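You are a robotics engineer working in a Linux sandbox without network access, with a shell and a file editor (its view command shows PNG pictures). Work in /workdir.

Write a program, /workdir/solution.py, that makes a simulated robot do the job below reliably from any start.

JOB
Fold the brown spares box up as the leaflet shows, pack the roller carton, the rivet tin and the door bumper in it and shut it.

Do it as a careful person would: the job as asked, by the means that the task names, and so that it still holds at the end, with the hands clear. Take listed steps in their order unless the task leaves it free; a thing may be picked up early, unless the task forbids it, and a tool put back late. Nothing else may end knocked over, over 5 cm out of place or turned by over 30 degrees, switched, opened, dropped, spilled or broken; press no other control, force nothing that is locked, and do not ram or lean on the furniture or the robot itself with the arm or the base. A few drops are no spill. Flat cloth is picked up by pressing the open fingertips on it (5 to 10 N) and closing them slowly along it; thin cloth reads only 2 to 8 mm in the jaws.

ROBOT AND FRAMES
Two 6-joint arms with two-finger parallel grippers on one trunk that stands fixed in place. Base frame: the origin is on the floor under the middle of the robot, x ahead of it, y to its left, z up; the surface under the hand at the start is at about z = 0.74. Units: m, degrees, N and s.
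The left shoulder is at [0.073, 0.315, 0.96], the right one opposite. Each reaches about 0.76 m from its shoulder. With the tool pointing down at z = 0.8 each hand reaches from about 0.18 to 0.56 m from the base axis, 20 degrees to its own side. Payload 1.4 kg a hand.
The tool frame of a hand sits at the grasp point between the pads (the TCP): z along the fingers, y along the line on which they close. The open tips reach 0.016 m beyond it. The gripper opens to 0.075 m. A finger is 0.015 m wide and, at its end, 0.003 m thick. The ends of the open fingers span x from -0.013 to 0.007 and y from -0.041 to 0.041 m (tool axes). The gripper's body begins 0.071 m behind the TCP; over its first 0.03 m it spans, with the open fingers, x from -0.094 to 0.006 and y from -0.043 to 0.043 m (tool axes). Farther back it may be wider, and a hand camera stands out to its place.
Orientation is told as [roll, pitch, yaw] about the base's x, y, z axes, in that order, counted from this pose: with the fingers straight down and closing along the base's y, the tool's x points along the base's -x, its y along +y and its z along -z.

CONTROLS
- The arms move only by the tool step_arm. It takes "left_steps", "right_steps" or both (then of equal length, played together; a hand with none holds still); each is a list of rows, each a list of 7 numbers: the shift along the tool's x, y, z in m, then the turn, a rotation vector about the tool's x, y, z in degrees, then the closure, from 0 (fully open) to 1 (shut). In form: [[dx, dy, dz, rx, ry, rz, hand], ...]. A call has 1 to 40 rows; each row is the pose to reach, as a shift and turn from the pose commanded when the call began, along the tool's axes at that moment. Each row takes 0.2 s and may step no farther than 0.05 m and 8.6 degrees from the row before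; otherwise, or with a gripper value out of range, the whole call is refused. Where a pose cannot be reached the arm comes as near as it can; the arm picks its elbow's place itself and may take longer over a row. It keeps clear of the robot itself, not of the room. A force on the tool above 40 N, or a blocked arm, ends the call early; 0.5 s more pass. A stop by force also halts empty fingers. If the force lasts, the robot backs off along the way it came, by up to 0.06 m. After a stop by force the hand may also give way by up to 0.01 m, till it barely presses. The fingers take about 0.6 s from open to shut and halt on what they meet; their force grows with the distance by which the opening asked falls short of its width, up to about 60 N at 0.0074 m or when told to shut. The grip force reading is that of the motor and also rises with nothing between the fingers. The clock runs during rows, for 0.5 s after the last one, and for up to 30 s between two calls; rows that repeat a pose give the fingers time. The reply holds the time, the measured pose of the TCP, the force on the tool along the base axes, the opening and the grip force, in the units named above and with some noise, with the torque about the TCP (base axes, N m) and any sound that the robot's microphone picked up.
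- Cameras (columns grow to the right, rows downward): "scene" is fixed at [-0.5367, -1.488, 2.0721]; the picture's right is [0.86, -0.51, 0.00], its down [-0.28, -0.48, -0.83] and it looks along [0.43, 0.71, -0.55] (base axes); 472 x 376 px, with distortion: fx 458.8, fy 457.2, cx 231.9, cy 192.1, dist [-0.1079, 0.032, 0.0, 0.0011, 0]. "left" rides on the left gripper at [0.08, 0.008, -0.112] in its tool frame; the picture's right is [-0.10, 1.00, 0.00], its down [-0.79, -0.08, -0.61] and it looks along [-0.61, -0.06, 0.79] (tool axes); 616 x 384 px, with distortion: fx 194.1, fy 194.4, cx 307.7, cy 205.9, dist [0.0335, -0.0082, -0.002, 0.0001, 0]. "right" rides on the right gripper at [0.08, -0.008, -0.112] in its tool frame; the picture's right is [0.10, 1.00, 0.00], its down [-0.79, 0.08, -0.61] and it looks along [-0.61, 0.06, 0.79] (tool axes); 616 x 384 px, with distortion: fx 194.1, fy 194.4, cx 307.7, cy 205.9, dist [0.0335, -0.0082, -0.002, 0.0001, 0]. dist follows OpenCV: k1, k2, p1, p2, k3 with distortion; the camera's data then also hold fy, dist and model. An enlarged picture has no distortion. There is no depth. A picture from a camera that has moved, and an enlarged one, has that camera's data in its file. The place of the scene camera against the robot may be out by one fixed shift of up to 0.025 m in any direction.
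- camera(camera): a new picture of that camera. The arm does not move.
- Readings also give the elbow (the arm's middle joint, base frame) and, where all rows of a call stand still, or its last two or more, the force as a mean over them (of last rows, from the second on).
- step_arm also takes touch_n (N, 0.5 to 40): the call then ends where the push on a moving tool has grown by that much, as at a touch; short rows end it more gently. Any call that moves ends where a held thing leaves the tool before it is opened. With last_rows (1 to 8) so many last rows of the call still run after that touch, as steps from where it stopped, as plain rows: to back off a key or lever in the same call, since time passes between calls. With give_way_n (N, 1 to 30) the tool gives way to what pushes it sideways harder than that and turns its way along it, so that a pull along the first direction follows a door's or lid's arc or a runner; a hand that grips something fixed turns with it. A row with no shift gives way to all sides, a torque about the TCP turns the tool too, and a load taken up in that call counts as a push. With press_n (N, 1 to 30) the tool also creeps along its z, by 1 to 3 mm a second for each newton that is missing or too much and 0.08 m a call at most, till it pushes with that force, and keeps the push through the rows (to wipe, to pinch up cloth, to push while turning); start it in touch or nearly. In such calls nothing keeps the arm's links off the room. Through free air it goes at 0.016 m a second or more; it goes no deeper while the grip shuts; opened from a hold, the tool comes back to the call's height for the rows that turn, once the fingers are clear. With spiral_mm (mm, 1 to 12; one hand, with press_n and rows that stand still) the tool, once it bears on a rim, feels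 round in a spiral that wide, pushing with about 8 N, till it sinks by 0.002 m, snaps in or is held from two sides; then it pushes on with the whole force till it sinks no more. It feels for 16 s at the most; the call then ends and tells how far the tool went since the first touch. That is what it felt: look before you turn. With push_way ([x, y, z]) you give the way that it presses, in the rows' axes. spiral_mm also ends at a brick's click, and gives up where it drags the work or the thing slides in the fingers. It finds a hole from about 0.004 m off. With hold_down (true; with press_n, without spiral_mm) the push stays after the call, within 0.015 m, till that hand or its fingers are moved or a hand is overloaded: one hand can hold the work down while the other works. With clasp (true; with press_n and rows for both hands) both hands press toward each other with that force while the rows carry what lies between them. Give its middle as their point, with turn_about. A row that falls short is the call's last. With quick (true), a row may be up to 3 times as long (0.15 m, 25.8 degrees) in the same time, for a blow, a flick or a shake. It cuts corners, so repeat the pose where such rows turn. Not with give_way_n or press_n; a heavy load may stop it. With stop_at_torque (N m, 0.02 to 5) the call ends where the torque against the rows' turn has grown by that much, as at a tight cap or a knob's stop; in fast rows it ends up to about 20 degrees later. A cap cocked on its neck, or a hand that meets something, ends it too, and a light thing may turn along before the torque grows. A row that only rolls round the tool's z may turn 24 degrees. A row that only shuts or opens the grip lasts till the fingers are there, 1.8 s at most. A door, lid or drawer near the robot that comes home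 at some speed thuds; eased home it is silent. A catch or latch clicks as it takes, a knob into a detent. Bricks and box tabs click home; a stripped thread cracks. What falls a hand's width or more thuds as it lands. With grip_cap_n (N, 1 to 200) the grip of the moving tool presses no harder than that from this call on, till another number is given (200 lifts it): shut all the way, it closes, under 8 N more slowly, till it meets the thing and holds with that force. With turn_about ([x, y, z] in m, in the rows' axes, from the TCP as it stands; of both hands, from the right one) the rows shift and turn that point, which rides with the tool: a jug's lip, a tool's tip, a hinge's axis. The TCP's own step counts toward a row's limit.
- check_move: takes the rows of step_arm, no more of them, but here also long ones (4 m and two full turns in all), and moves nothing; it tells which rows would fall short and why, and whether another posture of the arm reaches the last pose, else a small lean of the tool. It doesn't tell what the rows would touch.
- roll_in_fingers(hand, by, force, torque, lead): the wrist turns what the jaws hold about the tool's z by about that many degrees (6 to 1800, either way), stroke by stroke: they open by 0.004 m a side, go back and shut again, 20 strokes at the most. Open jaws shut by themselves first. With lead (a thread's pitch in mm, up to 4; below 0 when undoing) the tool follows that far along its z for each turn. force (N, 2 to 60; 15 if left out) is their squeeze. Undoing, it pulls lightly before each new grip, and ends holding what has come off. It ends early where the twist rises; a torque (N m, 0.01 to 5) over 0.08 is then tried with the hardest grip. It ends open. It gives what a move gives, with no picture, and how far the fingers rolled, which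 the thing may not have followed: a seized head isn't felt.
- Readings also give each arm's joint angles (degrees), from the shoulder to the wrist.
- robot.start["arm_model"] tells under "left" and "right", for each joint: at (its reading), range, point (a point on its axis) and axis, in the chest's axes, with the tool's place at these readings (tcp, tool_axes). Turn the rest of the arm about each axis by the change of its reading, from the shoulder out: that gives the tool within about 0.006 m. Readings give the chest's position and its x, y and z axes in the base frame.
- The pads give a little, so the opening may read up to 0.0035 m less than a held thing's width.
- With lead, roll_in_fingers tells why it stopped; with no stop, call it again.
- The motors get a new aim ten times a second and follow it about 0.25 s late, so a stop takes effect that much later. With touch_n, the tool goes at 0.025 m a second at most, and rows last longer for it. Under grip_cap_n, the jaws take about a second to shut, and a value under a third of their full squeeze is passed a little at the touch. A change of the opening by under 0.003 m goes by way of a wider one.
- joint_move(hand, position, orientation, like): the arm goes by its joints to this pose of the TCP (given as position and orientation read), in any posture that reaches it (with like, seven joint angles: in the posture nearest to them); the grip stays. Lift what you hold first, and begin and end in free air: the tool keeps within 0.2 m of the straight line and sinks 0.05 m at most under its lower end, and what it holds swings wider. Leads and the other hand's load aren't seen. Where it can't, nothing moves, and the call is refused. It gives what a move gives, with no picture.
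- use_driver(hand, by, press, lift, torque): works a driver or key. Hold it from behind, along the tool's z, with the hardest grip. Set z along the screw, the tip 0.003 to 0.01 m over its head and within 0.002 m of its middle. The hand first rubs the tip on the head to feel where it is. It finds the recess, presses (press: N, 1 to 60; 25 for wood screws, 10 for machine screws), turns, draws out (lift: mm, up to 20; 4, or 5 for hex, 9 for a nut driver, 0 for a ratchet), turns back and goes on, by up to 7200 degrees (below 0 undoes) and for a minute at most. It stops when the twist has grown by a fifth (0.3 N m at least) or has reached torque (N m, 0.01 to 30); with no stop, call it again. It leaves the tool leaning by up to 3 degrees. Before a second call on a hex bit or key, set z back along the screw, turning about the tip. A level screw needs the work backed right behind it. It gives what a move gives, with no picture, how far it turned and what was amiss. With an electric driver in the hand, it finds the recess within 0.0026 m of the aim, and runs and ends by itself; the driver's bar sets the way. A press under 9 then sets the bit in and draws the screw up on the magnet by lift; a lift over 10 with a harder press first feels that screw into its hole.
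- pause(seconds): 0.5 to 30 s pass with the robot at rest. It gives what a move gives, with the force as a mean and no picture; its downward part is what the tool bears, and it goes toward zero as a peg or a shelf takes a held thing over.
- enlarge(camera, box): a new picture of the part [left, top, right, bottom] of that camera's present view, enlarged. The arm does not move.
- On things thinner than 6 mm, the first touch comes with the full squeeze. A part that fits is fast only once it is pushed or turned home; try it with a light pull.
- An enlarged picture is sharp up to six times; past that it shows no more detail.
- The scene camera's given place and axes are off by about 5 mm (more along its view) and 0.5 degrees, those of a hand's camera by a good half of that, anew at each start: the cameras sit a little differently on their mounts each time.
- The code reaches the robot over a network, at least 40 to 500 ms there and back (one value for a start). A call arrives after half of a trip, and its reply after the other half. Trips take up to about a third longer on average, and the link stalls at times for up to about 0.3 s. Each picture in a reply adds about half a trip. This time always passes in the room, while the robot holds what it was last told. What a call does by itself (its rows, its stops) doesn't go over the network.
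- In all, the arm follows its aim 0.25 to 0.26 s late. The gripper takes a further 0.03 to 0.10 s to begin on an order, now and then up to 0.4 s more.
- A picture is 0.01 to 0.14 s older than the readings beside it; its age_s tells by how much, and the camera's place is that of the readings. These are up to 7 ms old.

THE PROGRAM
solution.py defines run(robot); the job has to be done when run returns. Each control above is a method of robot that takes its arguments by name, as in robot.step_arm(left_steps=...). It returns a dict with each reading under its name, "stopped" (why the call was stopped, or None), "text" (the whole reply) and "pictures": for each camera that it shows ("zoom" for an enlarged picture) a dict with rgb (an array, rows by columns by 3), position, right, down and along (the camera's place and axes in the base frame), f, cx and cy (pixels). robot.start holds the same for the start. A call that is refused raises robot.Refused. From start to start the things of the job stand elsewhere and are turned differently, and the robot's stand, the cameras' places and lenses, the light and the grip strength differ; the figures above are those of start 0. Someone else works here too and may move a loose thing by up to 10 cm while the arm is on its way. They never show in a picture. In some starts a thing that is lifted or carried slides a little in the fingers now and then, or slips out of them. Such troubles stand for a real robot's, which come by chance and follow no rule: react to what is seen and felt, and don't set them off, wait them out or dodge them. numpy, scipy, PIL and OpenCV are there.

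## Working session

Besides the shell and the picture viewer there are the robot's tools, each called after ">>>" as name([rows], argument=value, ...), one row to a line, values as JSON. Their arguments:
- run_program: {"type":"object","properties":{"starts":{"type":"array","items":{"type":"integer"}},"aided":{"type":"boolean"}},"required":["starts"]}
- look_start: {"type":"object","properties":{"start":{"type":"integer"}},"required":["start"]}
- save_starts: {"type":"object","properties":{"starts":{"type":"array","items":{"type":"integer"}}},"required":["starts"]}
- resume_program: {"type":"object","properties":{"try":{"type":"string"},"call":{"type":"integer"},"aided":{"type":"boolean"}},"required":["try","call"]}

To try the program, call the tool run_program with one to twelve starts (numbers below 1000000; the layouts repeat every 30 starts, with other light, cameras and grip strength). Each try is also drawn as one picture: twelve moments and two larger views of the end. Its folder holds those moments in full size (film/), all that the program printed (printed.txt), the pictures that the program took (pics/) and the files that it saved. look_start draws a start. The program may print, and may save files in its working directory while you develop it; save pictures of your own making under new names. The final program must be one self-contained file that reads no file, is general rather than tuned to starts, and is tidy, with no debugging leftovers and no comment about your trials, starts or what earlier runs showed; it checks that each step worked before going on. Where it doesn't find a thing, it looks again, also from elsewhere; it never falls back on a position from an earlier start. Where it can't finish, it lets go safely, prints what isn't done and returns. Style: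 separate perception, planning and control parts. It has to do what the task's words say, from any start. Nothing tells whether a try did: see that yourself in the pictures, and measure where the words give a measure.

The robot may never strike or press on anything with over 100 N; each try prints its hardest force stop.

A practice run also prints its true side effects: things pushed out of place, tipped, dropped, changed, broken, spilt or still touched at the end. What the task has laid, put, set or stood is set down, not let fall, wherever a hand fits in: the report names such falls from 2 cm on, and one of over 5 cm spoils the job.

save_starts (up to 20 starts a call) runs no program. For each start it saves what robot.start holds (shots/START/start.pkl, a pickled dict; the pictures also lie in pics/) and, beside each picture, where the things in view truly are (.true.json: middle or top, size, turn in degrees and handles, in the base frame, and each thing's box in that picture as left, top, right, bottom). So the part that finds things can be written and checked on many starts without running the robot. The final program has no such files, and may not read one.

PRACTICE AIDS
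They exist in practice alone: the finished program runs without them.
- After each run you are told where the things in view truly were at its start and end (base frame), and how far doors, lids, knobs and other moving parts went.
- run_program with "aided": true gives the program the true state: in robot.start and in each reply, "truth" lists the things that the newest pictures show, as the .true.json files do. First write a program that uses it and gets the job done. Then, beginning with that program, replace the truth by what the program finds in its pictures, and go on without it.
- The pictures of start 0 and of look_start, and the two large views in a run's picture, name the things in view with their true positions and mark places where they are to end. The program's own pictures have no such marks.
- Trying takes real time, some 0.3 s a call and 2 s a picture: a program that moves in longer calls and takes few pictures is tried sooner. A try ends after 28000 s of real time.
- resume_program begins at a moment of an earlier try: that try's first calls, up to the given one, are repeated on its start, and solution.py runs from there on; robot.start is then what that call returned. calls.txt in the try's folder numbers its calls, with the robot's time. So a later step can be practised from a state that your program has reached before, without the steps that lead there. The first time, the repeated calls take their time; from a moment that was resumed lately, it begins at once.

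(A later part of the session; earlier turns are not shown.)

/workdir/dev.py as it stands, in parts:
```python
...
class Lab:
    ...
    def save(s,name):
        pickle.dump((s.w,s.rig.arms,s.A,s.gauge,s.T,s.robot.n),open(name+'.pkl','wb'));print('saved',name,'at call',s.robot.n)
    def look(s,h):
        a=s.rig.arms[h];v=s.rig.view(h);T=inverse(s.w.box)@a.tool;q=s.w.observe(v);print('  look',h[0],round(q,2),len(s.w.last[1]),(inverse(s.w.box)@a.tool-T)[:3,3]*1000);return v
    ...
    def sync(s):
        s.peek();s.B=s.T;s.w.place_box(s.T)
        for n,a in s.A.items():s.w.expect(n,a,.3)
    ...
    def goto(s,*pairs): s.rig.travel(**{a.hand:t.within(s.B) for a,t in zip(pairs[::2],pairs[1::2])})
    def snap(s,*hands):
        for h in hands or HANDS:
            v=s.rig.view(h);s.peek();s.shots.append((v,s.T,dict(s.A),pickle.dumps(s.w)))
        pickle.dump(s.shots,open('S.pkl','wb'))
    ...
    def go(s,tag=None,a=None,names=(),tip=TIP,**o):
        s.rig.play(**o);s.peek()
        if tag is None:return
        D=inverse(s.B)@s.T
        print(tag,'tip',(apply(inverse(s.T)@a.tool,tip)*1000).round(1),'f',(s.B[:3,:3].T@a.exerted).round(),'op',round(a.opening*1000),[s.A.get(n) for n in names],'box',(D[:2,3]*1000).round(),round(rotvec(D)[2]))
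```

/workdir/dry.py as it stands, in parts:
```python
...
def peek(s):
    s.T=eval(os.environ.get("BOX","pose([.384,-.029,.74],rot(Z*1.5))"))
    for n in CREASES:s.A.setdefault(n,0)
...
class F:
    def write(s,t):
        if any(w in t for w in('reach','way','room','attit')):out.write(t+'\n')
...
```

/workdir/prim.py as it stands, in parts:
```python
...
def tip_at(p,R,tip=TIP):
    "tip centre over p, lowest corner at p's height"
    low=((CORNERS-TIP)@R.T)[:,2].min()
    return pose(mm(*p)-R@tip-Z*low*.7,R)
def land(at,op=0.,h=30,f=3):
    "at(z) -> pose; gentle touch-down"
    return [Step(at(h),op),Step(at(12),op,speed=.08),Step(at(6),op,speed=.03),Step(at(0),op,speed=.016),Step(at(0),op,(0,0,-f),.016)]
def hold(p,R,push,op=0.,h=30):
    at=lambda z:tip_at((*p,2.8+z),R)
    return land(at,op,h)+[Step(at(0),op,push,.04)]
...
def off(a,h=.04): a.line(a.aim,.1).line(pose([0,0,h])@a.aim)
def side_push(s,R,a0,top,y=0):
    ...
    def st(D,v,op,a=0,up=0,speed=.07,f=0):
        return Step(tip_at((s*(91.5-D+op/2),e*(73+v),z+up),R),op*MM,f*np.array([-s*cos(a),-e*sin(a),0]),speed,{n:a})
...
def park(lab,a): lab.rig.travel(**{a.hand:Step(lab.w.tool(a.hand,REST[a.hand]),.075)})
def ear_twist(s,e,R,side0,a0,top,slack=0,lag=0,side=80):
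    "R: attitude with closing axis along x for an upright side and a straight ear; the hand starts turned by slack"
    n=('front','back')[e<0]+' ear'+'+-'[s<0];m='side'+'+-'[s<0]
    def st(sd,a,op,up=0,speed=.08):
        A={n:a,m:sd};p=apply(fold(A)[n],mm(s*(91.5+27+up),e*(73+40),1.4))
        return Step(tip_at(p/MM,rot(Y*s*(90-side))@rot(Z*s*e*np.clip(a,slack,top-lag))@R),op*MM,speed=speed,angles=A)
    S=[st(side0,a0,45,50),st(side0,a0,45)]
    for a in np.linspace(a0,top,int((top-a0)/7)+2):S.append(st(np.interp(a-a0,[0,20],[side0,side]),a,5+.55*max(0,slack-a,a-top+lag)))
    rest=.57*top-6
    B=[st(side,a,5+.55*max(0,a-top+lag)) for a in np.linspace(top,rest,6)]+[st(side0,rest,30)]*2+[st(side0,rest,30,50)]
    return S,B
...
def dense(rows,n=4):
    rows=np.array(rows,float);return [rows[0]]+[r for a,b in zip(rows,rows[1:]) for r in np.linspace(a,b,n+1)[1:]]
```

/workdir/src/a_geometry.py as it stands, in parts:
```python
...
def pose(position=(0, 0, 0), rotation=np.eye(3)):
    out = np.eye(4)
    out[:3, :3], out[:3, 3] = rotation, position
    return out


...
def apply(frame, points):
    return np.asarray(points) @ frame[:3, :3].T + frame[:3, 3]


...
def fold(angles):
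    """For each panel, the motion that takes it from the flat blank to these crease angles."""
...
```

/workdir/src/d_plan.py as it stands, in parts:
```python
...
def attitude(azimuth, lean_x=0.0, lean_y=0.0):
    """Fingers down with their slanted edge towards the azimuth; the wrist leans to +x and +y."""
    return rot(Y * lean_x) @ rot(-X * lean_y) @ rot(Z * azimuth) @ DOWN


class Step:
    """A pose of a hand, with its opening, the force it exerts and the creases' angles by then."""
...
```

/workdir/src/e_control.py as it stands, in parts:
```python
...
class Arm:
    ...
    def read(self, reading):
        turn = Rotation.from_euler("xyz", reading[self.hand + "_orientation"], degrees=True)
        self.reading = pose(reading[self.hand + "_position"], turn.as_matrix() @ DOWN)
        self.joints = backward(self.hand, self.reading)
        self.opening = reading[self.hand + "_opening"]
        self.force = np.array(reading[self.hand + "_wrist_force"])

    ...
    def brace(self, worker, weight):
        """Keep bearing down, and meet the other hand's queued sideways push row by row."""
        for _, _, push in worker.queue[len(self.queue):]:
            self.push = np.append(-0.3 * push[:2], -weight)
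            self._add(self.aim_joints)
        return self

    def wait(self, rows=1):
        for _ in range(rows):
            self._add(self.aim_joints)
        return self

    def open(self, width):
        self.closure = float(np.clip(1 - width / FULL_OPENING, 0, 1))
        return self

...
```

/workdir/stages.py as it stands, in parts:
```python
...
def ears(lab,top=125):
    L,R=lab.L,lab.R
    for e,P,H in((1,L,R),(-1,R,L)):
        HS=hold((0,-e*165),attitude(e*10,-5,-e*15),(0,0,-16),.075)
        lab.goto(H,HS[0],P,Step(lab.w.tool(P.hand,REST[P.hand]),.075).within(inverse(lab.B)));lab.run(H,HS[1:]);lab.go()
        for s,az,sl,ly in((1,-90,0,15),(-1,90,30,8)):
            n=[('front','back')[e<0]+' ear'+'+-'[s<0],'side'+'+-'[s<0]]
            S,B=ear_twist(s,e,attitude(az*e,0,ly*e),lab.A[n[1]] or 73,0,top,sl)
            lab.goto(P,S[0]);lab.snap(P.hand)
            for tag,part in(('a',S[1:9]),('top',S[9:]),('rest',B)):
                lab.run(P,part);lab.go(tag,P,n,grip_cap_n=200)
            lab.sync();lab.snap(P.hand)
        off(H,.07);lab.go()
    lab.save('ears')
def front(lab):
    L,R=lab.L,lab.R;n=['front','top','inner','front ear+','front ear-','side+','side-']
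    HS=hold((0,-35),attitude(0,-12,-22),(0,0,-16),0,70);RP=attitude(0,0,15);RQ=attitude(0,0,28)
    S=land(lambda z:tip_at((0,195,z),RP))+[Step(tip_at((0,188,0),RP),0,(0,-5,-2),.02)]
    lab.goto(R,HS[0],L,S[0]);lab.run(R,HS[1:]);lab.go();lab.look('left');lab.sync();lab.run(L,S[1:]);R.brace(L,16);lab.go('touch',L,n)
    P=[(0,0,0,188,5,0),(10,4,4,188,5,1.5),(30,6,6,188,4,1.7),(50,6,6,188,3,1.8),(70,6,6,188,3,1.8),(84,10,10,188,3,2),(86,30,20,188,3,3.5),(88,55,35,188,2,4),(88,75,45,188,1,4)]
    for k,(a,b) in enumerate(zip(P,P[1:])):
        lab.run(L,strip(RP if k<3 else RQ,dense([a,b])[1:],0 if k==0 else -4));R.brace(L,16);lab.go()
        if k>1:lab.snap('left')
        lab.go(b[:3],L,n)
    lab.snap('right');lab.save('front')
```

View /tmp/m.png

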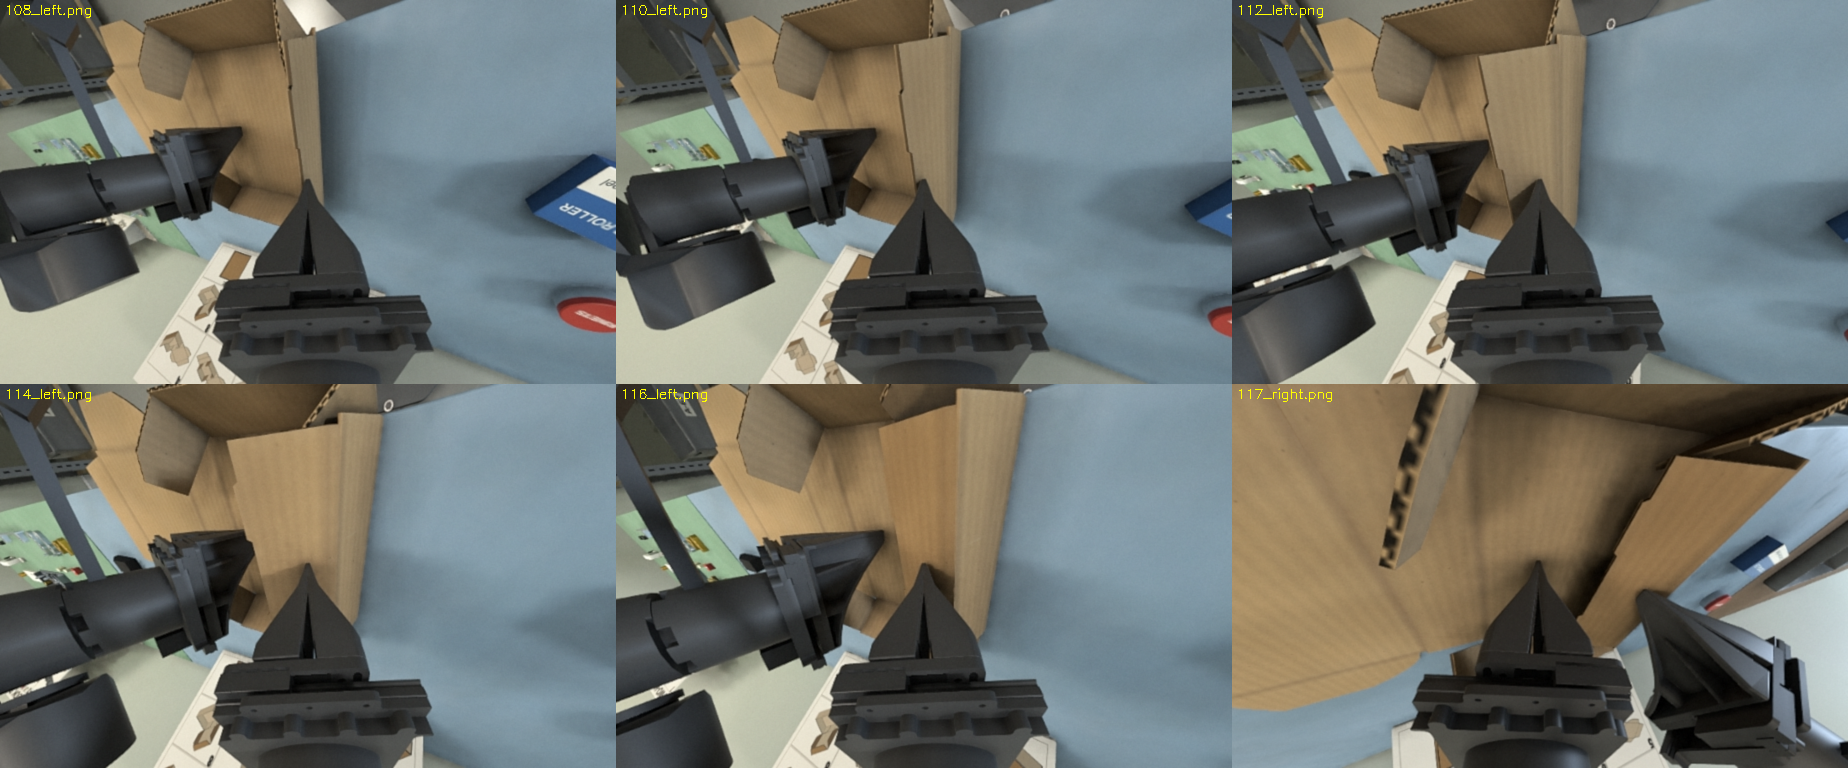

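```bash
cd /workdir
cat > solution.py <<'E'
import sys
sys.path.insert(0,'/workdir')
from stages import *
def run(robot):
    lab=Lab(robot,load='027_start24/front');L,R=lab.L,lab.R;n=['front','top','inner','front ear+','front ear-','side+','side-']
    robot.pause(seconds=30);lab.robot.n+=1
    for p in((0,60,80),(0,110,105),(0,160,110)):lab.run(L,[Step(tip_at(p,attitude(0,0,28)))])
    R.brace(L,16);lab.go();lab.snap('left');lab.go('rel',L,n);off(R,.09);lab.go();lab.sync()
    HS=hold((-20,0),attitude(-30,-10,20),(0,0,-12),.06,100)
    e,s,P,H=-1,1,R,L
    n=['back ear+','side+']
    for k in range(5):
        S,B=ear_twist(s,e,attitude(90,0,-15),lab.A[n[1]] or 73,lab.A[n[0]],105,0)
        if k==0:lab.goto(P,S[0],H,HS[0]);lab.run(H,HS[1:]);lab.go();lab.snap(P.hand)
        S,B=ear_twist(s,e,attitude(90,0,-15),lab.A[n[1]] or 73,lab.A[n[0]],125,0)
        lab.run(P,S);lab.go('top',P,n)
        if k>2:lab.robot.pause(seconds=[5,25][k-3])
        lab.run(P,B);lab.go('rest',P,n);lab.sync()
E
BOX="pose([.364,-.025,.74],rot(Z*-7))" python dry.py
```

```text
Traceback (most recent call last):
  File "/workdir/dry.py", line 37, in <module>
    runpy.run_path('/workdir/solution.py')['run'](Mock(24))
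    ~~~~~~~~~~~~~~~~~~~~~~~~~~~~~~~~~~~~~~~~~~~~~^^^^^^^^^^
  File "/workdir/solution.py", line 8, in run
    R.brace(L,16);lab.go();lab.snap('left');lab.go('rel',L,n);off(R,.09);lab.go();lab.sync()
                                                              ~~~^^^^^^^
  File "/workdir/prim.py", line 33, in off
    def off(a,h=.04): a.line(a.aim,.1).line(pose([0,0,h])@a.aim)
                      ~~~~~~~~~~~~~~~~~~~~~^^^^^^^^^^^^^^^^^^^^^
  File "/workdir/src/e_control.py", line 78, in line
    self._add(self.world.joints_for(self.hand, blend(start, tool, (i + 1) / count)))
    ~~~~~~~~~^^^^^^^^^^^^^^^^^^^^^^^^^^^^^^^^^^^^^^^^^^^^^^^^^^^^^^^^^^^^^^^^^^^^^^^
  File "/workdir/src/e_control.py", line 56, in _add
    raise Trouble(f"the {self.hand} arm cannot reach that far")
d_plan.Trouble: the right arm cannot reach that far
```

>>> resume_program(try="027_start24", call=89, aided=true)

```text
start 24: the program crashed; ended at 276 s after 9 calls; force stops 0; side effects: wp box is still touched; wp box left back ear is still touched; picture: runs/028_start24/film.png
truly, at the start (base frame, m): brown spares box middle [0.443, 0.001, 0.741], turned -176.0 degrees; roller carton middle [0.434, 0.289, 0.751], turned -118.0 degrees; brown spares box inside top [0.443, 0.0, 0.743], turned -176.0 degrees; rivet tin middle [0.554, 0.323, 0.75], turned -109.0 degrees; door bumper middle [0.408, -0.417, 0.75], turned 85.0 degrees; brown spares box right front ear middle [0.319, 0.096, 0.741], turned to -0.0 degrees (shut 90.0, open 0.0); brown spares box wall top middle [0.435, 0.134, 0.741], turned to -0.0 degrees (shut 90.0, open 0.0); brown spares box inner wall middle [0.433, 0.164, 0.741], turned to -0.0 degrees (shut 90.0, open 0.0); brown spares box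 front wall middle [0.437, 0.104, 0.741], turned to -0.0 degrees (shut 90.0, open 0.0); brown spares box right side middle [0.325, -0.006, 0.741], turned to 0.0 degrees (shut 90.0, open 0.0); brown spares box right back ear middle [0.332, -0.109, 0.741], turned to 0.0 degrees (shut 90.0, open 0.0); brown spares box right lid wing middle [0.35, -0.21, 0.741], turned to 0.0 degrees (shut 90.0, open 0.0); brown spares box back wall middle [0.45, -0.102, 0.741], turned to -0.0 degrees (shut 90.0, open 0.0); brown spares box left front ear middle [0.554, 0.111, 0.741], turned to -0.0 degrees (shut 90.0, open 0.0); brown spares box lid middle [0.457, -0.2, 0.741], turned to 0.0 degrees (shut 90.0, open 0.0); brown spares box left side middle [0.561, 0.009, 0.741], turned to 0.0 degrees (shut 90.0, open 0.0)
truly, at the end (base frame, m): brown spares box middle [0.364, -0.026, 0.742], turned 173.0 degrees; roller carton middle [0.434, 0.289, 0.751], turned -118.0 degrees; brown spares box inside top [0.364, -0.027, 0.743], turned 173.0 degrees; rivet tin middle [0.554, 0.323, 0.75], turned -109.0 degrees; door bumper middle [0.408, -0.417, 0.75], turned 85.0 degrees; brown spares box left back ear middle [0.43, -0.118, 0.776], turned to 69.3 degrees (shut 90.0, open 0.0); brown spares box right side middle [0.259, -0.013, 0.764], turned to 56.3 degrees (shut 90.0, open 0.0); brown spares box back wall middle [0.352, -0.128, 0.742], turned to -0.0 degrees (shut 90.0, open 0.0); brown spares box front wall middle [0.375, 0.062, 0.766], turned to 64.3 degrees (shut 90.0, open 0.0); brown spares box right front ear middle [0.291, 0.053, 0.78], turned to 96.6 degrees (shut 90.0, open 0.0); brown spares box wall top middle [0.376, 0.072, 0.793], turned to 47.7 degrees (shut 90.0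, open 0.0); brown spares box inner wall middle [0.374, 0.06, 0.82], turned to 1.4 degrees (shut 90.0, open 0.0); brown spares box left side middle [0.465, -0.038, 0.766], turned to 67.7 degrees (shut 90.0, open 0.0); brown spares box right back ear middle [0.269, -0.103, 0.778], turned to 60.0 degrees (shut 90.0, open 0.0); brown spares box left front ear middle [0.447, 0.035, 0.777], turned to 96.6 degrees (shut 90.0, open 0.0); brown spares box left lid wing middle [0.446, -0.242, 0.742], turned to 0.2 degrees (shut 90.0, open 0.0)
truly, parts that move: brown spares box right front ear turns from 90 (shut) to 0 (open) degrees: -0 at the start, -1 to 160.9 on the way, 96.6 at the end; brown spares box wall top turns from 90 (shut) to 0 (open) degrees: -0 at the start, -0 to 82.7 on the way, 47.7 at the end; brown spares box inner wall turns from 90 (shut) to 0 (open) degrees: -0 at the start, -0 to 11.6 on the way, 1.4 at the end; brown spares box front wall turns from 90 (shut) to 0 (open) degrees: -0 at the start, -0 to 113.8 on the way, 64.3 at the end; brown spares box right side turns from 90 (shut) to 0 (open) degrees: 0 at the start, 0 to 82.2 on the way, 56.3 at the end; brown spares box right back ear turns from 90 (shut) to 0 (open) degrees: 0 at the start, -0.9 to 116.5 on the way, 60 at the end; brown spares box right lid wing turns from 90 (shut) to 0 (open) degrees: 0 at the start, 0 to 0.1 on the way, 0.1 at the end; brown spares box back wall turns from 90 (shut) to 0 (open) degrees: -0 at the start, -0.5 to 0.4 on the way, -0 at the end
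rel tip [ -0.5 159.9 109.2] f [-0.  0.  1.] op 0 [66.6, 48.1, 1.5, 96.7, 96.6, 60.0, 56.3] box [-0.  0.] 0
Traceback (most recent call last):
  File "solution.py", line 16, in run
    lab.run(P,S);lab.go('top',P,n)
                 ~~~~~~^^^^^^^^^^^
  File "/workdir/dev.py", line 103, in go
    s.rig.play(**o);s.peek()
    ~~~~~~~~~~^^^^^
  File "/workdir/src/e_control.py", line 140, in play
    raise Trouble(f"a move was cut short ({reply['stopped'] or short[0]})")
d_plan.Trouble: a move was cut short (stopped in row 10 (right hand): the held thing left the tool; the commanded pose is now the measured one)
```

```bash
cd /workdir
cat > solution.py <<'E'
import sys
sys.path.insert(0,'/workdir')
from stages import *
def run(robot):
    lab=Lab(robot,load='026_start24/sides');L,R=lab.L,lab.R
    for s,P,H,k,RP,RH,tops in((-1,L,R,1,(-90,12,25),(10,0,-15),((137,0),(137,0),(137,5),(137,15),(137,30),(0,30))),(1,R,L,-1,(75,-8,-25),(50,-5,5),((100,30),(120,30),(137,30)))):
        n='side'+'+-'[s<0]
        HS=hold((-s*20,-15*k),attitude(*RH),(0,0,-18),.06,70) if 0 else hold((-s*30,-65*k),attitude(*RH),(0,0,-18),.06,70)
        for i,(top,t) in enumerate(tops):
            S,B=side_push(s,attitude(*RP),lab.A[n],top or 137,15*k)
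            if i==0:lab.goto(H,HS[0],P,S[0]);lab.run(H,HS[1:]);lab.go();lab.snap(P.hand)
            if top:lab.run(P,S);H.brace(P,18);lab.go()
            if t:lab.robot.pause(seconds=t)
            lab.peek();a=lab.A[n]
            if top:lab.run(P,B);H.brace(P,18);lab.go()
            lab.sync();print(top,t,a,'rest',lab.A[n])
        off(H,.07);lab.go()
    lab.snap();print(lab.A);lab.save('sides')
E
BOX="pose([.38,-.04,.74])" python dry.py
```

```text
(no output)
```

>>> resume_program(try="026_start24", call=37, aided=true)

```text
start 24: the program ran to its end; ended at 367 s after 35 calls; force stops 0; side effects: none; picture: runs/029_start24/film.png
truly, at the start (base frame, m): brown spares box middle [0.443, 0.001, 0.741], turned -176.0 degrees; roller carton middle [0.434, 0.289, 0.751], turned -118.0 degrees; brown spares box inside top [0.443, 0.0, 0.743], turned -176.0 degrees; rivet tin middle [0.554, 0.323, 0.75], turned -109.0 degrees; door bumper middle [0.408, -0.417, 0.75], turned 85.0 degrees; brown spares box right front ear middle [0.319, 0.096, 0.741], turned to -0.0 degrees (shut 90.0, open 0.0); brown spares box wall top middle [0.435, 0.134, 0.741], turned to -0.0 degrees (shut 90.0, open 0.0); brown spares box inner wall middle [0.433, 0.164, 0.741], turned to -0.0 degrees (shut 90.0, open 0.0); brown spares box front wall middle [0.437, 0.104, 0.741], turned to -0.0 degrees (shut 90.0, open 0.0); brown spares box right side middle [0.325, -0.006, 0.741], turned to 0.0 degrees (shut 90.0, open 0.0); brown spares box right back ear middle [0.332, -0.109, 0.741], turned to 0.0 degrees (shut 90.0, open 0.0); brown spares box right lid wing middle [0.35, -0.21, 0.741], turned to 0.0 degrees (shut 90.0, open 0.0); brown spares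 box back wall middle [0.45, -0.102, 0.741], turned to -0.0 degrees (shut 90.0, open 0.0); brown spares box left front ear middle [0.554, 0.111, 0.741], turned to -0.0 degrees (shut 90.0, open 0.0); brown spares box lid middle [0.457, -0.2, 0.741], turned to 0.0 degrees (shut 90.0, open 0.0); brown spares box left side middle [0.561, 0.009, 0.741], turned to 0.0 degrees (shut 90.0, open 0.0)
truly, at the end (base frame, m): brown spares box middle [0.371, -0.044, 0.742], turned 175.0 degrees; roller carton middle [0.434, 0.289, 0.751], turned -118.0 degrees; brown spares box inside top [0.371, -0.046, 0.743], turned 175.0 degrees; door bumper middle [0.408, -0.417, 0.75], turned 85.0 degrees; brown spares box left side middle [0.466, -0.052, 0.768], turned to 81.9 degrees (shut 90.0, open 0.0); brown spares box right front ear middle [0.283, 0.066, 0.767], turned to -1.1 degrees (shut 90.0, open 0.0); brown spares box front wall middle [0.379, 0.059, 0.742], turned to 0.1 degrees (shut 90.0, open 0.0); brown spares box right side middle [0.275, -0.037, 0.768], turned to 79.5 degrees (shut 90.0, open 0.0); brown spares box left back ear middle [0.459, -0.154, 0.768], turned to -1.1 degrees (shut 90.0, open 0.0); brown spares box wall top middle [0.382, 0.089, 0.742], turned to 0.2 degrees (shut 90.0, open 0.0); brown spares box inner wall middle [0.384, 0.118, 0.742], turned to -0.0 degrees (shut 90.0, open 0.0); brown spares box left front ear middle [0.475, 0.051, 0.768], turned to -1.1 degrees (shut 90.0, open 0.0); brown spares box back wall middle [0.363, -0.147, 0.742], turned to -0.0 degrees (shut 90.0, open 0.0); brown spares box right back ear middle [0.267, -0.139, 0.767], turned to -1.1 degrees (shut 90.0, open 0.0); brown spares box left lid wing middle [0.462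, -0.257, 0.742], turned to 0.2 degrees (shut 90.0, open 0.0); leaflet middle [0.711, -0.078, 0.885], turned -92.0 degrees
truly, parts that move: brown spares box right front ear turns from 90 (shut) to 0 (open) degrees: -0 at the start, -1.8 to -0 on the way, -1.1 at the end; brown spares box wall top turns from 90 (shut) to 0 (open) degrees: -0 at the start, -0 to 0.2 on the way, 0.2 at the end; brown spares box inner wall turns from 90 (shut) to 0 (open) degrees: -0 at the start, -0 to -0 on the way, -0 at the end; brown spares box front wall turns from 90 (shut) to 0 (open) degrees: -0 at the start, -0 to 0.3 on the way, 0.1 at the end; brown spares box right side turns from 90 (shut) to 0 (open) degrees: 0 at the start, 0 to 135.8 on the way, 79.5 at the end; brown spares box right back ear turns from 90 (shut) to 0 (open) degrees: 0 at the start, -1.9 to 0 on the way, -1.1 at the end; brown spares box right lid wing turns from 90 (shut) to 0 (open) degrees: 0 at the start, 0 to 0 on the way, 0 at the end; brown spares box back wall turns from 90 (shut) to 0 (open) degrees: -0 at the start, -0.5 to 0.1 on the way, -0 at the end
137 0 135.7 rest 74.7
137 0 135.5 rest 76.2
137 5 135.7 rest 79.2
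137 15 135.7 rest 79.7
137 30 135.8 rest 79.7
0 30 79.7 rest 79.7
100 30 125.5 rest 75.7
120 30 134.9 rest 79.2
137 30 137.6 rest 81.9
{'back ear-': -1.1, 'side-': 79.5, 'wing-': 0.1, 'front ear-': -1.1, 'back': -0.0, 'lid': -0.0, 'front': 0.1, 'top': 0.2, 'inner': -0.0, 'flap': 0.2, 'back ear+': -1.1, 'front ear+': -1.1, 'side+': 81.9, 'wing+': 0.2}
saved sides at call 72
```

```bash
cd /workdir
python - <<'E'
s=open('prim.py').read()
s=s.replace("a,5+.55*max(0,slack-a,a-top+lag)))","a,1.5+.6*max(0,slack-a,a-top+lag)))").replace("rest=.57*top-6\n    B=[st(side,a,5+","rest=.61*top-6;S+=S[-1:]*25\n    B=[st(side,a,1.5+")
s+='''def roll(path,az=0,x=0,lx=0):
    "rows: front, top, inner, contact y on the flat inner panel, force along, force normal, lean, opening (<0: hug the front wall)"
    S=[]
    for f,t,i,y,N,Ft,lean,op,hug in path:
        A=dict(front=f,top=t,inner=i);F=fold(A)['inner'];R=attitude(az,lx,lean)
        p=apply(F,mm(x,y,0))/MM+[0,2*max(0,sin(f+t+i)),0]
        op=min(op,(78+hug-p[1])/cos(lean)) if hug<90 else op
        S.append(Step(pose(p*MM-R@(TIP-Y*op*MM/2),R),op*MM,F[:3,:3]@[0,-N,Ft],.05,A))
    return S
'''
open('prim.py','w').write(s)
s=open('stages.py').read()
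s=s.replace("HS=hold((0,-e*165),attitude(e*10,-5,-e*15),(0,0,-16),.075)","HS=hold((0,-e*165),attitude(e*10,-10,0),(0,0,-16),.04)")
s=s[:s.index('def front')]+'''def front(lab):
    L,R=lab.L,lab.R;n=['front','top','inner','front ear+','front ear-','side+','side-']
    HS=hold((-10,-45),attitude(0,-12,-25),(0,0,-16),0,70);RP=attitude(0,0,15)
    S=land(lambda z:tip_at((0,195,z),RP))+[Step(tip_at((0,188,0),RP),0,(0,-5,-2),.02)]
    lab.goto(R,HS[0],L,S[0]);lab.run(R,HS[1:]);lab.go();lab.look('left');lab.sync();lab.run(L,S[1:]);R.brace(L,16);lab.go('touch',L,n)
    P=[(0,0,0,188,5,0,15,0,99),(10,6,6,188,5,1.5,15,0,99),(30,9,9,187,3,1.7,18,0,99),(60,9,9,182,1,1.8,25,60,99),(86,9,9,180,1,2,25,60,99),(90,25,9,180,2,4,25,60,99),(90,55,9,178,2,4,22,60,99),(90,80,9,175,1,4,15,55,99)]
    for k,(a,b) in enumerate(zip(P,P[1:])):
        lab.run(L,roll(dense([a,b])[1:]));R.brace(L,16);lab.go()
        if k in(2,6):lab.snap('left')
        lab.go(b[:3],L,n)
    lab.snap('right');lab.save('front')
def inner(lab):
    L,R=lab.L,lab.R;n=['front','top','inner','front ear+','front ear-','side+','side-']
    P=[(90,80,9,175,1,4,15,55,10),(90,90,10,174,0,4,15,55,0),(90,90,30,173,0,3,12,55,0),(90,90,55,172,0,1,8,55,0),(90,90,75,172,0,0,4,55,0),(90,90,90,172,0,0,3,55,0),(90,90,90,172,0,0,3,55,-3)]
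    for k,(a,b) in enumerate(zip(P,P[1:])):
        lab.run(L,roll(dense([a,b])[1:]));R.brace(L,16);lab.go(b[:3],L,n)
    lab.snap();L.open(.04).wait(3);off(L,.07);lab.go('rel',L,n);off(R,.07);lab.go();lab.snap();print(lab.A);lab.save('inner')
'''
open('stages.py','w').write(s)
E
cat > solution.py <<'E'
import sys
sys.path.insert(0,'/workdir')
from stages import *
def run(robot):
    lab=Lab(robot,load='029_start24/sides')
    ears(lab,135);front(lab);inner(lab)
E
BOX="pose([.371,-.044,.74],rot(Z*-5))" python dry.py
```

```text
   !! call 4 {'joint left': (7, 18)}
   !! call 5 {'joint left': (12, 1)}
   !! call 6 {'joint left': (11, 14)}
   !! call 7 {'joint left': (11, 1)}
```

>>> resume_program(try="029_start24", call=72, aided=true)

```text
start 24: the program ran to its end; ended at 518 s after 59 calls; force stops 0; side effects: none; picture: runs/030_start24/film.png
truly, at the start (base frame, m): brown spares box middle [0.443, 0.001, 0.741], turned -176.0 degrees; roller carton middle [0.434, 0.289, 0.751], turned -118.0 degrees; brown spares box inside top [0.443, 0.0, 0.743], turned -176.0 degrees; rivet tin middle [0.554, 0.323, 0.75], turned -109.0 degrees; door bumper middle [0.408, -0.417, 0.75], turned 85.0 degrees; brown spares box right front ear middle [0.319, 0.096, 0.741], turned to -0.0 degrees (shut 90.0, open 0.0); brown spares box wall top middle [0.435, 0.134, 0.741], turned to -0.0 degrees (shut 90.0, open 0.0); brown spares box inner wall middle [0.433, 0.164, 0.741], turned to -0.0 degrees (shut 90.0, open 0.0); brown spares box front wall middle [0.437, 0.104, 0.741], turned to -0.0 degrees (shut 90.0, open 0.0); brown spares box right side middle [0.325, -0.006, 0.741], turned to 0.0 degrees (shut 90.0, open 0.0); brown spares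 box right back ear middle [0.332, -0.109, 0.741], turned to 0.0 degrees (shut 90.0, open 0.0); brown spares box right lid wing middle [0.35, -0.21, 0.741], turned to 0.0 degrees (shut 90.0, open 0.0); brown spares box back wall middle [0.45, -0.102, 0.741], turned to -0.0 degrees (shut 90.0, open 0.0); brown spares box left front ear middle [0.554, 0.111, 0.741], turned to -0.0 degrees (shut 90.0, open 0.0); brown spares box lid middle [0.457, -0.2, 0.741], turned to 0.0 degrees (shut 90.0, open 0.0); brown spares box left side middle [0.561, 0.009, 0.741], turned to 0.0 degrees (shut 90.0, open 0.0)
truly, at the end (base frame, m): brown spares box middle [0.368, -0.043, 0.741], turned 176.0 degrees; roller carton middle [0.434, 0.289, 0.751], turned -118.0 degrees; brown spares box inside top [0.368, -0.045, 0.743], turned 176.0 degrees; rivet tin middle [0.554, 0.323, 0.75], turned -109.0 degrees; door bumper middle [0.408, -0.417, 0.75], turned 85.0 degrees; brown spares box right back ear middle [0.294, -0.117, 0.773], turned to 78.1 degrees (shut 90.0, open 0.0); brown spares box left front ear middle [0.442, 0.031, 0.772], turned to 77.8 degrees (shut 90.0, open 0.0); brown spares box right front ear middle [0.307, 0.041, 0.773], turned to 77.7 degrees (shut 90.0, open 0.0); brown spares box back wall middle [0.36, -0.146, 0.742], turned to 0.1 degrees (shut 90.0, open 0.0); brown spares box left back ear middle [0.43, -0.128, 0.772], turned to 77.0 degrees (shut 90.0, open 0.0); brown spares box front wall middle [0.376, 0.06, 0.742], turned to 0.9 degrees (shut 90.0, open 0.0); brown spares box right side middle [0.272, -0.036, 0.768], turned to 79.5 degrees (shut 90.0, open 0.0); brown spares box wall top middle [0.379, 0.089, 0.742], turned to 0.0 degrees (shut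 90.0, open 0.0); brown spares box inner wall middle [0.381, 0.119, 0.743], turned to 0.4 degrees (shut 90.0, open 0.0); brown spares box left side middle [0.464, -0.051, 0.768], turned to 80.6 degrees (shut 90.0, open 0.0); brown spares box lid middle [0.353, -0.244, 0.742], turned to -0.1 degrees (shut 90.0, open 0.0)
truly, parts that move: brown spares box right front ear turns from 90 (shut) to 0 (open) degrees: -0 at the start, -1.8 to 134.1 on the way, 77.7 at the end; brown spares box wall top turns from 90 (shut) to 0 (open) degrees: -0 at the start, -0.6 to 0.2 on the way, 0 at the end; brown spares box inner wall turns from 90 (shut) to 0 (open) degrees: -0 at the start, -0 to 0.7 on the way, 0.4 at the end; brown spares box front wall turns from 90 (shut) to 0 (open) degrees: -0 at the start, -0.2 to 1 on the way, 0.9 at the end; brown spares box right side turns from 90 (shut) to 0 (open) degrees: 0 at the start, 0 to 135.8 on the way, 79.5 at the end; brown spares box right back ear turns from 90 (shut) to 0 (open) degrees: 0 at the start, -1.9 to 134.7 on the way, 78.1 at the end; brown spares box right lid wing turns from 90 (shut) to 0 (open) degrees: 0 at the start, 0 to 0.1 on the way, 0.1 at the end; brown spares box back wall turns from 90 (shut) to 0 (open) degrees: -0 at the start, -0.8 to 0.2 on the way, 0.1 at the end
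[0. 0. 1.] op 30 [77.8, 78.5] box [-1.  1.] 1
a tip [  73.3 -104.    33.7] f [-0.  0.  0.] op 3 [39.3, 80.1] box [-0.  0.] 0
top tip [ 69.9 -46.5  33.4] f [-0.  0.  0.] op 3 [134.4, 80.6] box [-0. -0.] 0
rest tip [ 64.6 -83.2  80.6] f [-0. -0.  2.] op 30 [77.0, 80.6] box [-0.  0.] 0
a tip [ -66.1 -103.9   33.1] f [-0.  0. -0.] op 3 [40.5, 79.5] box [-1. -1.] 0
top tip [-66.8 -42.6  33.1] f [ 0. -0.  0.] op 3 [134.7, 79.6] box [-1. -1.] 0
rest tip [-66.  -81.8  83.8] f [ 0. -0.  1.] op 30 [78.1, 79.6] box [-1. -1.] 0
saved ears at call 104
  look l 0.87 109 [-1.8 -2.1  0.7]
touch tip [ -0.9 187.2  -0.7] f [ 0. -4. -1.] op 0 [0.0, -0.5, 0.4, 77.8, 77.7, 80.6, 79.5] box [ 0. -0.] 0
(10, 6, 6) tip [  2.9 163.8  31.6] f [-0. -1.  2.] op 0 [1.0, 0.0, 0.4, 77.8, 77.7, 80.6, 79.5] box [-0.  0.] 0
(30, 9, 9) tip [ -0.1 150.1  67.4] f [-0.  0.  2.] op 0 [1.0, 0.0, 0.4, 77.8, 77.7, 80.6, 79.5] box [-0.  0.] 0
(60, 9, 9) tip [ -0.8 137.7  85.4] f [ 0. -0.  1.] op 60 [1.0, 0.0, 0.4, 77.8, 77.7, 80.6, 79.5] box [-0.  0.] 0
(86, 9, 9) tip [-0.7 95.1 89.7] f [-0.  0. -0.] op 60 [1.0, 0.0, 0.4, 77.8, 77.7, 80.6, 79.5] box [-0.  0.] 0
(90, 25, 9) tip [-3.5 77.5 74.9] f [ 0.  0. -0.] op 60 [1.0, 0.0, 0.4, 77.8, 77.7, 80.6, 79.5] box [-0.  0.] 0
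(90, 55, 9) tip [-6.2 73.2 50. ] f [-0.  0.  0.] op 60 [1.0, 0.0, 0.4, 77.8, 77.7, 80.6, 79.5] box [-0.  0.] 0
(90, 80, 9) tip [-6.4 72.  35. ] f [-0.  0.  0.] op 55 [1.0, 0.0, 0.4, 77.8, 77.7, 80.6, 79.5] box [-0.  0.] 0
saved front at call 119
(90, 90, 10) tip [-5.8 69.4 29.4] f [-0. -0. -0.] op 48 [1.0, 0.0, 0.4, 77.8, 77.7, 80.6, 79.5] box [-0.  0.] 0
(90, 90, 30) tip [-5.9 72.6 21.7] f [-0. -0.  0.] op 42 [1.0, 0.0, 0.4, 77.8, 77.7, 80.6, 79.5] box [-0.  0.] 0
(90, 90, 55) tip [-3.5 70.  19.9] f [0. 0. 0.] op 31 [1.0, 0.0, 0.4, 77.8, 77.7, 80.6, 79.5] box [-0.  0.] 0
(90, 90, 75) tip [-0.6 68.2 17.8] f [0. 0. 0.] op 20 [1.0, 0.0, 0.4, 77.8, 77.7, 80.6, 79.5] box [-0.  0.] 0
(90, 90, 90) tip [ 0.3 72.7 17.5] f [ 0. -0.  0.] op 11 [1.0, 0.0, 0.4, 77.8, 77.7, 80.6, 79.5] box [-0.  0.] 0
(90, 90, 90) tip [-0.5 72.1 17.3] f [-0. -0.  0.] op 7 [1.0, 0.0, 0.4, 77.8, 77.7, 80.6, 79.5] box [-0.  0.] 0
rel tip [-0.6 72.4 85.5] f [ 0. -0.  1.] op 40 [0.9, 0.0, 0.4, 77.8, 77.7, 80.6, 79.5] box [-0.  0.] 0
{'back ear-': 78.1, 'side-': 79.5, 'wing-': 0.1, 'front ear-': 77.7, 'back': 0.1, 'lid': -0.1, 'front': 0.9, 'top': 0.0, 'inner': 0.4, 'flap': 0.2, 'back ear+': 77.0, 'front ear+': 77.8, 'side+': 80.6, 'wing+': 0.2}
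saved inner at call 131
```

```bash
cd /workdir
cat >> prim.py <<'E'
def pinch2(n,width,R,top,along=0,down=20):
    P=PANELS[n];o=P.outward;base=P.pivot/MM*[1,1,0]+np.abs(P.axis)*along;d=min(66-width,17)
    def T(ang,w=None,z=0):
        e=np.array([d+width*cos(ang),width*sin(ang)-2.8]);t=np.degrees(np.arctan2(e[1],e[0]));w=w or np.hypot(*e)
        return tip_at(base+o*(w/2*cos(t)-d)+Z*(2.8+w/2*sin(t)+z),rot(P.axis*t)@R)
    F=(0,0,-down);w=d+width+9;op=w*MM
    S=land(lambda z:T(0,w,z),op)+[Step(T(0,w),op,F,.04)]+[Step(T(0),0,F,.03)]*5
    S+=[Step(T(a),0,F,.05,{n:a}) for a in np.linspace(0,top,8)[1:]];S+=S[-1:]*10
    return S,[Step(T(top*.8),0,F),Step(T(top*.6),0,F),Step(T(top*.5),op,F)]+[Step(T(top*.4,w),op,F)]*2+[Step(T(top*.4,w,2),op,speed=.08),Step(T(top*.4,w,50),op)]
E
python - <<'E'
s=open('stages.py').read()
i=s.index('    HS=hold((-10,-45)');j=s.index('    for k,(a,b) in enumerate(zip(P,P[1:])):\n        lab.run(L,roll(dense([a,b])[1:]));R.brace(L,16);lab.go()\n')
s=s[:i]+'''    park(lab,R);S,B=pinch2('inner',49.7,attitude(0,-5,0),34)
    lab.goto(L,S[0]);lab.look('left');lab.sync();lab.run(L,S[1:]);lab.go('pinch',L,n,grip_cap_n=14);lab.run(L,B);lab.go('rel',L,n,grip_cap_n=200);lab.sync()
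    HS=hold((-10,-45),attitude(0,-12,-25),(0,0,-16),0,70);RP=attitude(0,0,15);i0=lab.A['inner'];z=max(0,50*sin(i0)-5)
    S=[Step(tip_at((0,196,35),RP)),Step(tip_at((0,196,z+6),RP)),Step(tip_at((0,196,z),RP),speed=.03),Step(tip_at((0,187,z),RP),0,(0,-3,0),.03)]
    lab.goto(R,HS[0],L,S[0]);lab.run(R,HS[1:]);lab.go();lab.run(L,S[1:]);R.brace(L,16);lab.go('touch',L,n)
    P=[(0,0,i0-5,187,3,0,15,0,99),(10,6,20,186,3,1.5,15,0,99),(30,9,24,184,2,1.7,18,0,99),(60,9,26,181,1,1.8,25,60,99),(84,9,28,180,1,2.5,25,60,99),(88,25,32,180,2,4,22,60,99),(90,45,32,178,1.5,4,20,60,99),(90,65,32,175,0,4,15,55,99)]
'''+s[j:]
s=s.replace("P=[(90,80,9,175,1,4,15,55,10),(90,90,10,174,0,4,15,55,0),(90,90,30,173,0,3,12,55,0)","P=[(90,65,32,175,0,4,15,55,10),(90,78,32,174,0,4,15,55,0),(90,90,35,173,0,3,12,55,0)")
open('stages.py','w').write(s)
E
cat > solution.py <<'E'
import sys
sys.path.insert(0,'/workdir')
from stages import *
def run(robot):
    lab=Lab(robot,load='030_start24/ears')
    front(lab);inner(lab)
E
BOX="pose([.368,-.043,.74],rot(Z*-4))" python dry.py
```

```text
(no output)
```

>>> resume_program(try="030_start24", call=104, aided=true)

```text
start 24: the program ran to its end; ended at 532 s after 31 calls; force stops 0; side effects: none; picture: runs/031_start24/film.png
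truly, at the start (base frame, m): brown spares box middle [0.443, 0.001, 0.741], turned -176.0 degrees; roller carton middle [0.434, 0.289, 0.751], turned -118.0 degrees; brown spares box inside top [0.443, 0.0, 0.743], turned -176.0 degrees; rivet tin middle [0.554, 0.323, 0.75], turned -109.0 degrees; door bumper middle [0.408, -0.417, 0.75], turned 85.0 degrees; brown spares box right front ear middle [0.319, 0.096, 0.741], turned to -0.0 degrees (shut 90.0, open 0.0); brown spares box wall top middle [0.435, 0.134, 0.741], turned to -0.0 degrees (shut 90.0, open 0.0); brown spares box inner wall middle [0.433, 0.164, 0.741], turned to -0.0 degrees (shut 90.0, open 0.0); brown spares box front wall middle [0.437, 0.104, 0.741], turned to -0.0 degrees (shut 90.0, open 0.0); brown spares box right side middle [0.325, -0.006, 0.741], turned to 0.0 degrees (shut 90.0, open 0.0); brown spares box right back ear middle [0.332, -0.109, 0.741], turned to 0.0 degrees (shut 90.0, open 0.0); brown spares box right lid wing middle [0.35, -0.21, 0.741], turned to 0.0 degrees (shut 90.0, open 0.0); brown spares box back wall middle [0.45, -0.102, 0.741], turned to -0.0 degrees (shut 90.0, open 0.0); brown spares box left front ear middle [0.554, 0.111, 0.741], turned to -0.0 degrees (shut 90.0, open 0.0); brown spares box lid middle [0.457, -0.2, 0.741], turned to 0.0 degrees (shut 90.0, open 0.0); brown spares box left side middle [0.561, 0.009, 0.741], turned to 0.0 degrees (shut 90.0, open 0.0)
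truly, at the end (base frame, m): brown spares box middle [0.368, -0.047, 0.741], turned 176.0 degrees; roller carton middle [0.434, 0.289, 0.751], turned -118.0 degrees; brown spares box inside top [0.368, -0.048, 0.743], turned 176.0 degrees; rivet tin middle [0.554, 0.323, 0.75], turned -109.0 degrees; door bumper middle [0.408, -0.417, 0.75], turned 85.0 degrees; brown spares box inner wall middle [0.376, 0.045, 0.807], turned to 68.4 degrees (shut 90.0, open 0.0); brown spares box wall top middle [0.377, 0.063, 0.787], turned to 19.4 degrees (shut 90.0, open 0.0); brown spares box right back ear middle [0.295, -0.121, 0.773], turned to 77.7 degrees (shut 90.0, open 0.0); brown spares box front wall middle [0.376, 0.046, 0.762], turned to 51.8 degrees (shut 90.0, open 0.0); brown spares box right front ear middle [0.307, 0.037, 0.773], turned to 79.7 degrees (shut 90.0, open 0.0); brown spares box left front ear middle [0.441, 0.025, 0.772], turned to 81.3 degrees (shut 90.0, open 0.0); brown spares box back wall middle [0.36, -0.15, 0.742], turned to 0.0 degrees (shut 90.0, open 0.0); brown spares box left back ear middle [0.429, -0.132, 0.772], turned to 76.8 degrees (shut 90.0, open 0.0); brown spares box right side middle [0.273, -0.039, 0.768], turned to 80.0 degrees (shut 90.0, open 0.0); brown spares box left side middle [0.463, -0.054, 0.768], turned to 82.2 degrees (shut 90.0, open 0.0); brown spares box lid middle [0.353, -0.247, 0.742], turned to -0.0 degrees (shut 90.0, open 0.0)
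truly, parts that move: brown spares box right front ear turns from 90 (shut) to 0 (open) degrees: -0 at the start, -1.1 to 134.1 on the way, 79.7 at the end; brown spares box wall top turns from 90 (shut) to 0 (open) degrees: -0 at the start, -0.6 to 40.9 on the way, 19.4 at the end; brown spares box inner wall turns from 90 (shut) to 0 (open) degrees: -0 at the start, -0 to 123.4 on the way, 68.4 at the end; brown spares box front wall turns from 90 (shut) to 0 (open) degrees: -0 at the start, -0.3 to 92.7 on the way, 51.8 at the end; brown spares box right side turns from 90 (shut) to 0 (open) degrees: 0 at the start, 0 to 86.8 on the way, 80 at the end; brown spares box right back ear turns from 90 (shut) to 0 (open) degrees: 0 at the start, -1.1 to 134.7 on the way, 77.7 at the end; brown spares box right lid wing turns from 90 (shut) to 0 (open) degrees: 0 at the start, 0 to 0.1 on the way, 0.1 at the end; brown spares box back wall turns from 90 (shut) to 0 (open) degrees: -0 at the start, -0.8 to 0.2 on the way, 0 at the end
  look l 0.83 127 [-1.7 -1.5  0.7]
pinch tip [ -2.2 147.8  15.9] f [  1.   0. -20.] op 64 [-0.1, 15.0, 16.6, 89.2, 77.6, 81.1, 79.5] box [-0.  3.] 0
rel tip [ -0.2 165.9  56.1] f [ 0. -0.  1.] op 75 [-0.3, 1.2, 2.9, 78.2, 77.4, 81.1, 79.5] box [ 0. -4.] 0
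touch tip [ -1.7 186.3   0.7] f [ 0. -3. -0.] op 0 [-0.0, 0.9, 2.8, 78.2, 77.4, 81.1, 79.5] box [-0.  0.] 0
(10, 6, 20) tip [ -1.8 179.   36.4] f [ 0. -3.  1.] op 0 [10.4, 9.9, 10.6, 78.2, 77.4, 81.1, 79.5] box [0. 0.] 0
(30, 9, 24) tip [ -2.  160.4  67.6] f [ 0. -3.  1.] op 0 [26.9, 13.1, 13.5, 78.2, 77.4, 81.1, 79.5] box [-0.  0.] 0
(60, 9, 26) tip [ -2.8 134.5  82.5] f [ 0. -2. -0.] op 60 [55.1, 22.8, 15.5, 80.4, 79.4, 79.5, 78.0] box [0. 0.] 0
(84, 9, 28) tip [-2.5 90.1 83.8] f [ 0. -1. -1.] op 60 [85.3, 18.7, 12.3, 88.3, 88.2, 77.8, 76.0] box [0. 0.] 0
(88, 25, 32) tip [-2.5 71.4 75.2] f [ 0. -1. -5.] op 60 [92.0, 25.8, 19.3, 98.2, 97.3, 77.8, 76.4] box [-0.  0.] 0
(90, 45, 32) tip [-2.4 60.3 61.5] f [ 0.  1. -5.] op 60 [92.7, 40.9, 26.7, 103.4, 103.4, 78.6, 78.6] box [0. 0.] 0
(90, 65, 32) tip [-2.6 57.3 54.4] f [ 1. -0. -7.] op 55 [92.3, 35.7, 49.3, 102.5, 102.6, 80.0, 80.0] box [0. 0.] 0
saved front at call 123
(90, 78, 32) tip [-1.9 53.5 50.6] f [ 1.  0. -9.] op 47 [92.0, 34.4, 58.1, 101.9, 102.0, 81.0, 81.0] box [-0.  0.] 0
(90, 90, 35) tip [-2.3 53.9 49.4] f [  1.   1. -10.] op 42 [91.7, 27.5, 70.7, 100.1, 100.2, 81.4, 81.4] box [0. 0.] 0
(90, 90, 55) tip [-2.3 60.5 42.4] f [ 1. -0. -8.] op 30 [90.7, 27.8, 94.3, 92.4, 92.4, 82.9, 82.9] box [0. 0.] 0
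(90, 90, 75) tip [-2.7 64.5 40.9] f [ 1. -1. -8.] op 23 [89.0, 28.0, 106.8, 89.5, 89.5, 83.7, 83.7] box [0. 0.] 0
(90, 90, 90) tip [-2.2 67.3 40.3] f [ 1. -0. -8.] op 18 [89.4, 31.1, 113.9, 89.5, 89.5, 84.9, 84.9] box [0. 0.] 0
(90, 90, 90) tip [-2.5 69.1 40.2] f [ 1. -1. -8.] op 14 [89.7, 37.9, 118.7, 89.5, 89.5, 86.2, 86.2] box [0. 0.] 0
rel tip [-1.5 72.2 84. ] f [0. 0. 1.] op 40 [52.0, 19.4, 68.6, 81.4, 79.8, 82.3, 80.2] box [0. 0.] 0
{'back ear-': 77.7, 'side-': 80.0, 'wing-': 0.1, 'front ear-': 79.7, 'back': 0.0, 'lid': -0.0, 'front': 51.8, 'top': 19.4, 'inner': 68.4, 'flap': 0.1, 'back ear+': 76.8, 'front ear+': 81.3, 'side+': 82.2, 'wing+': 0.2}
saved inner at call 135
```

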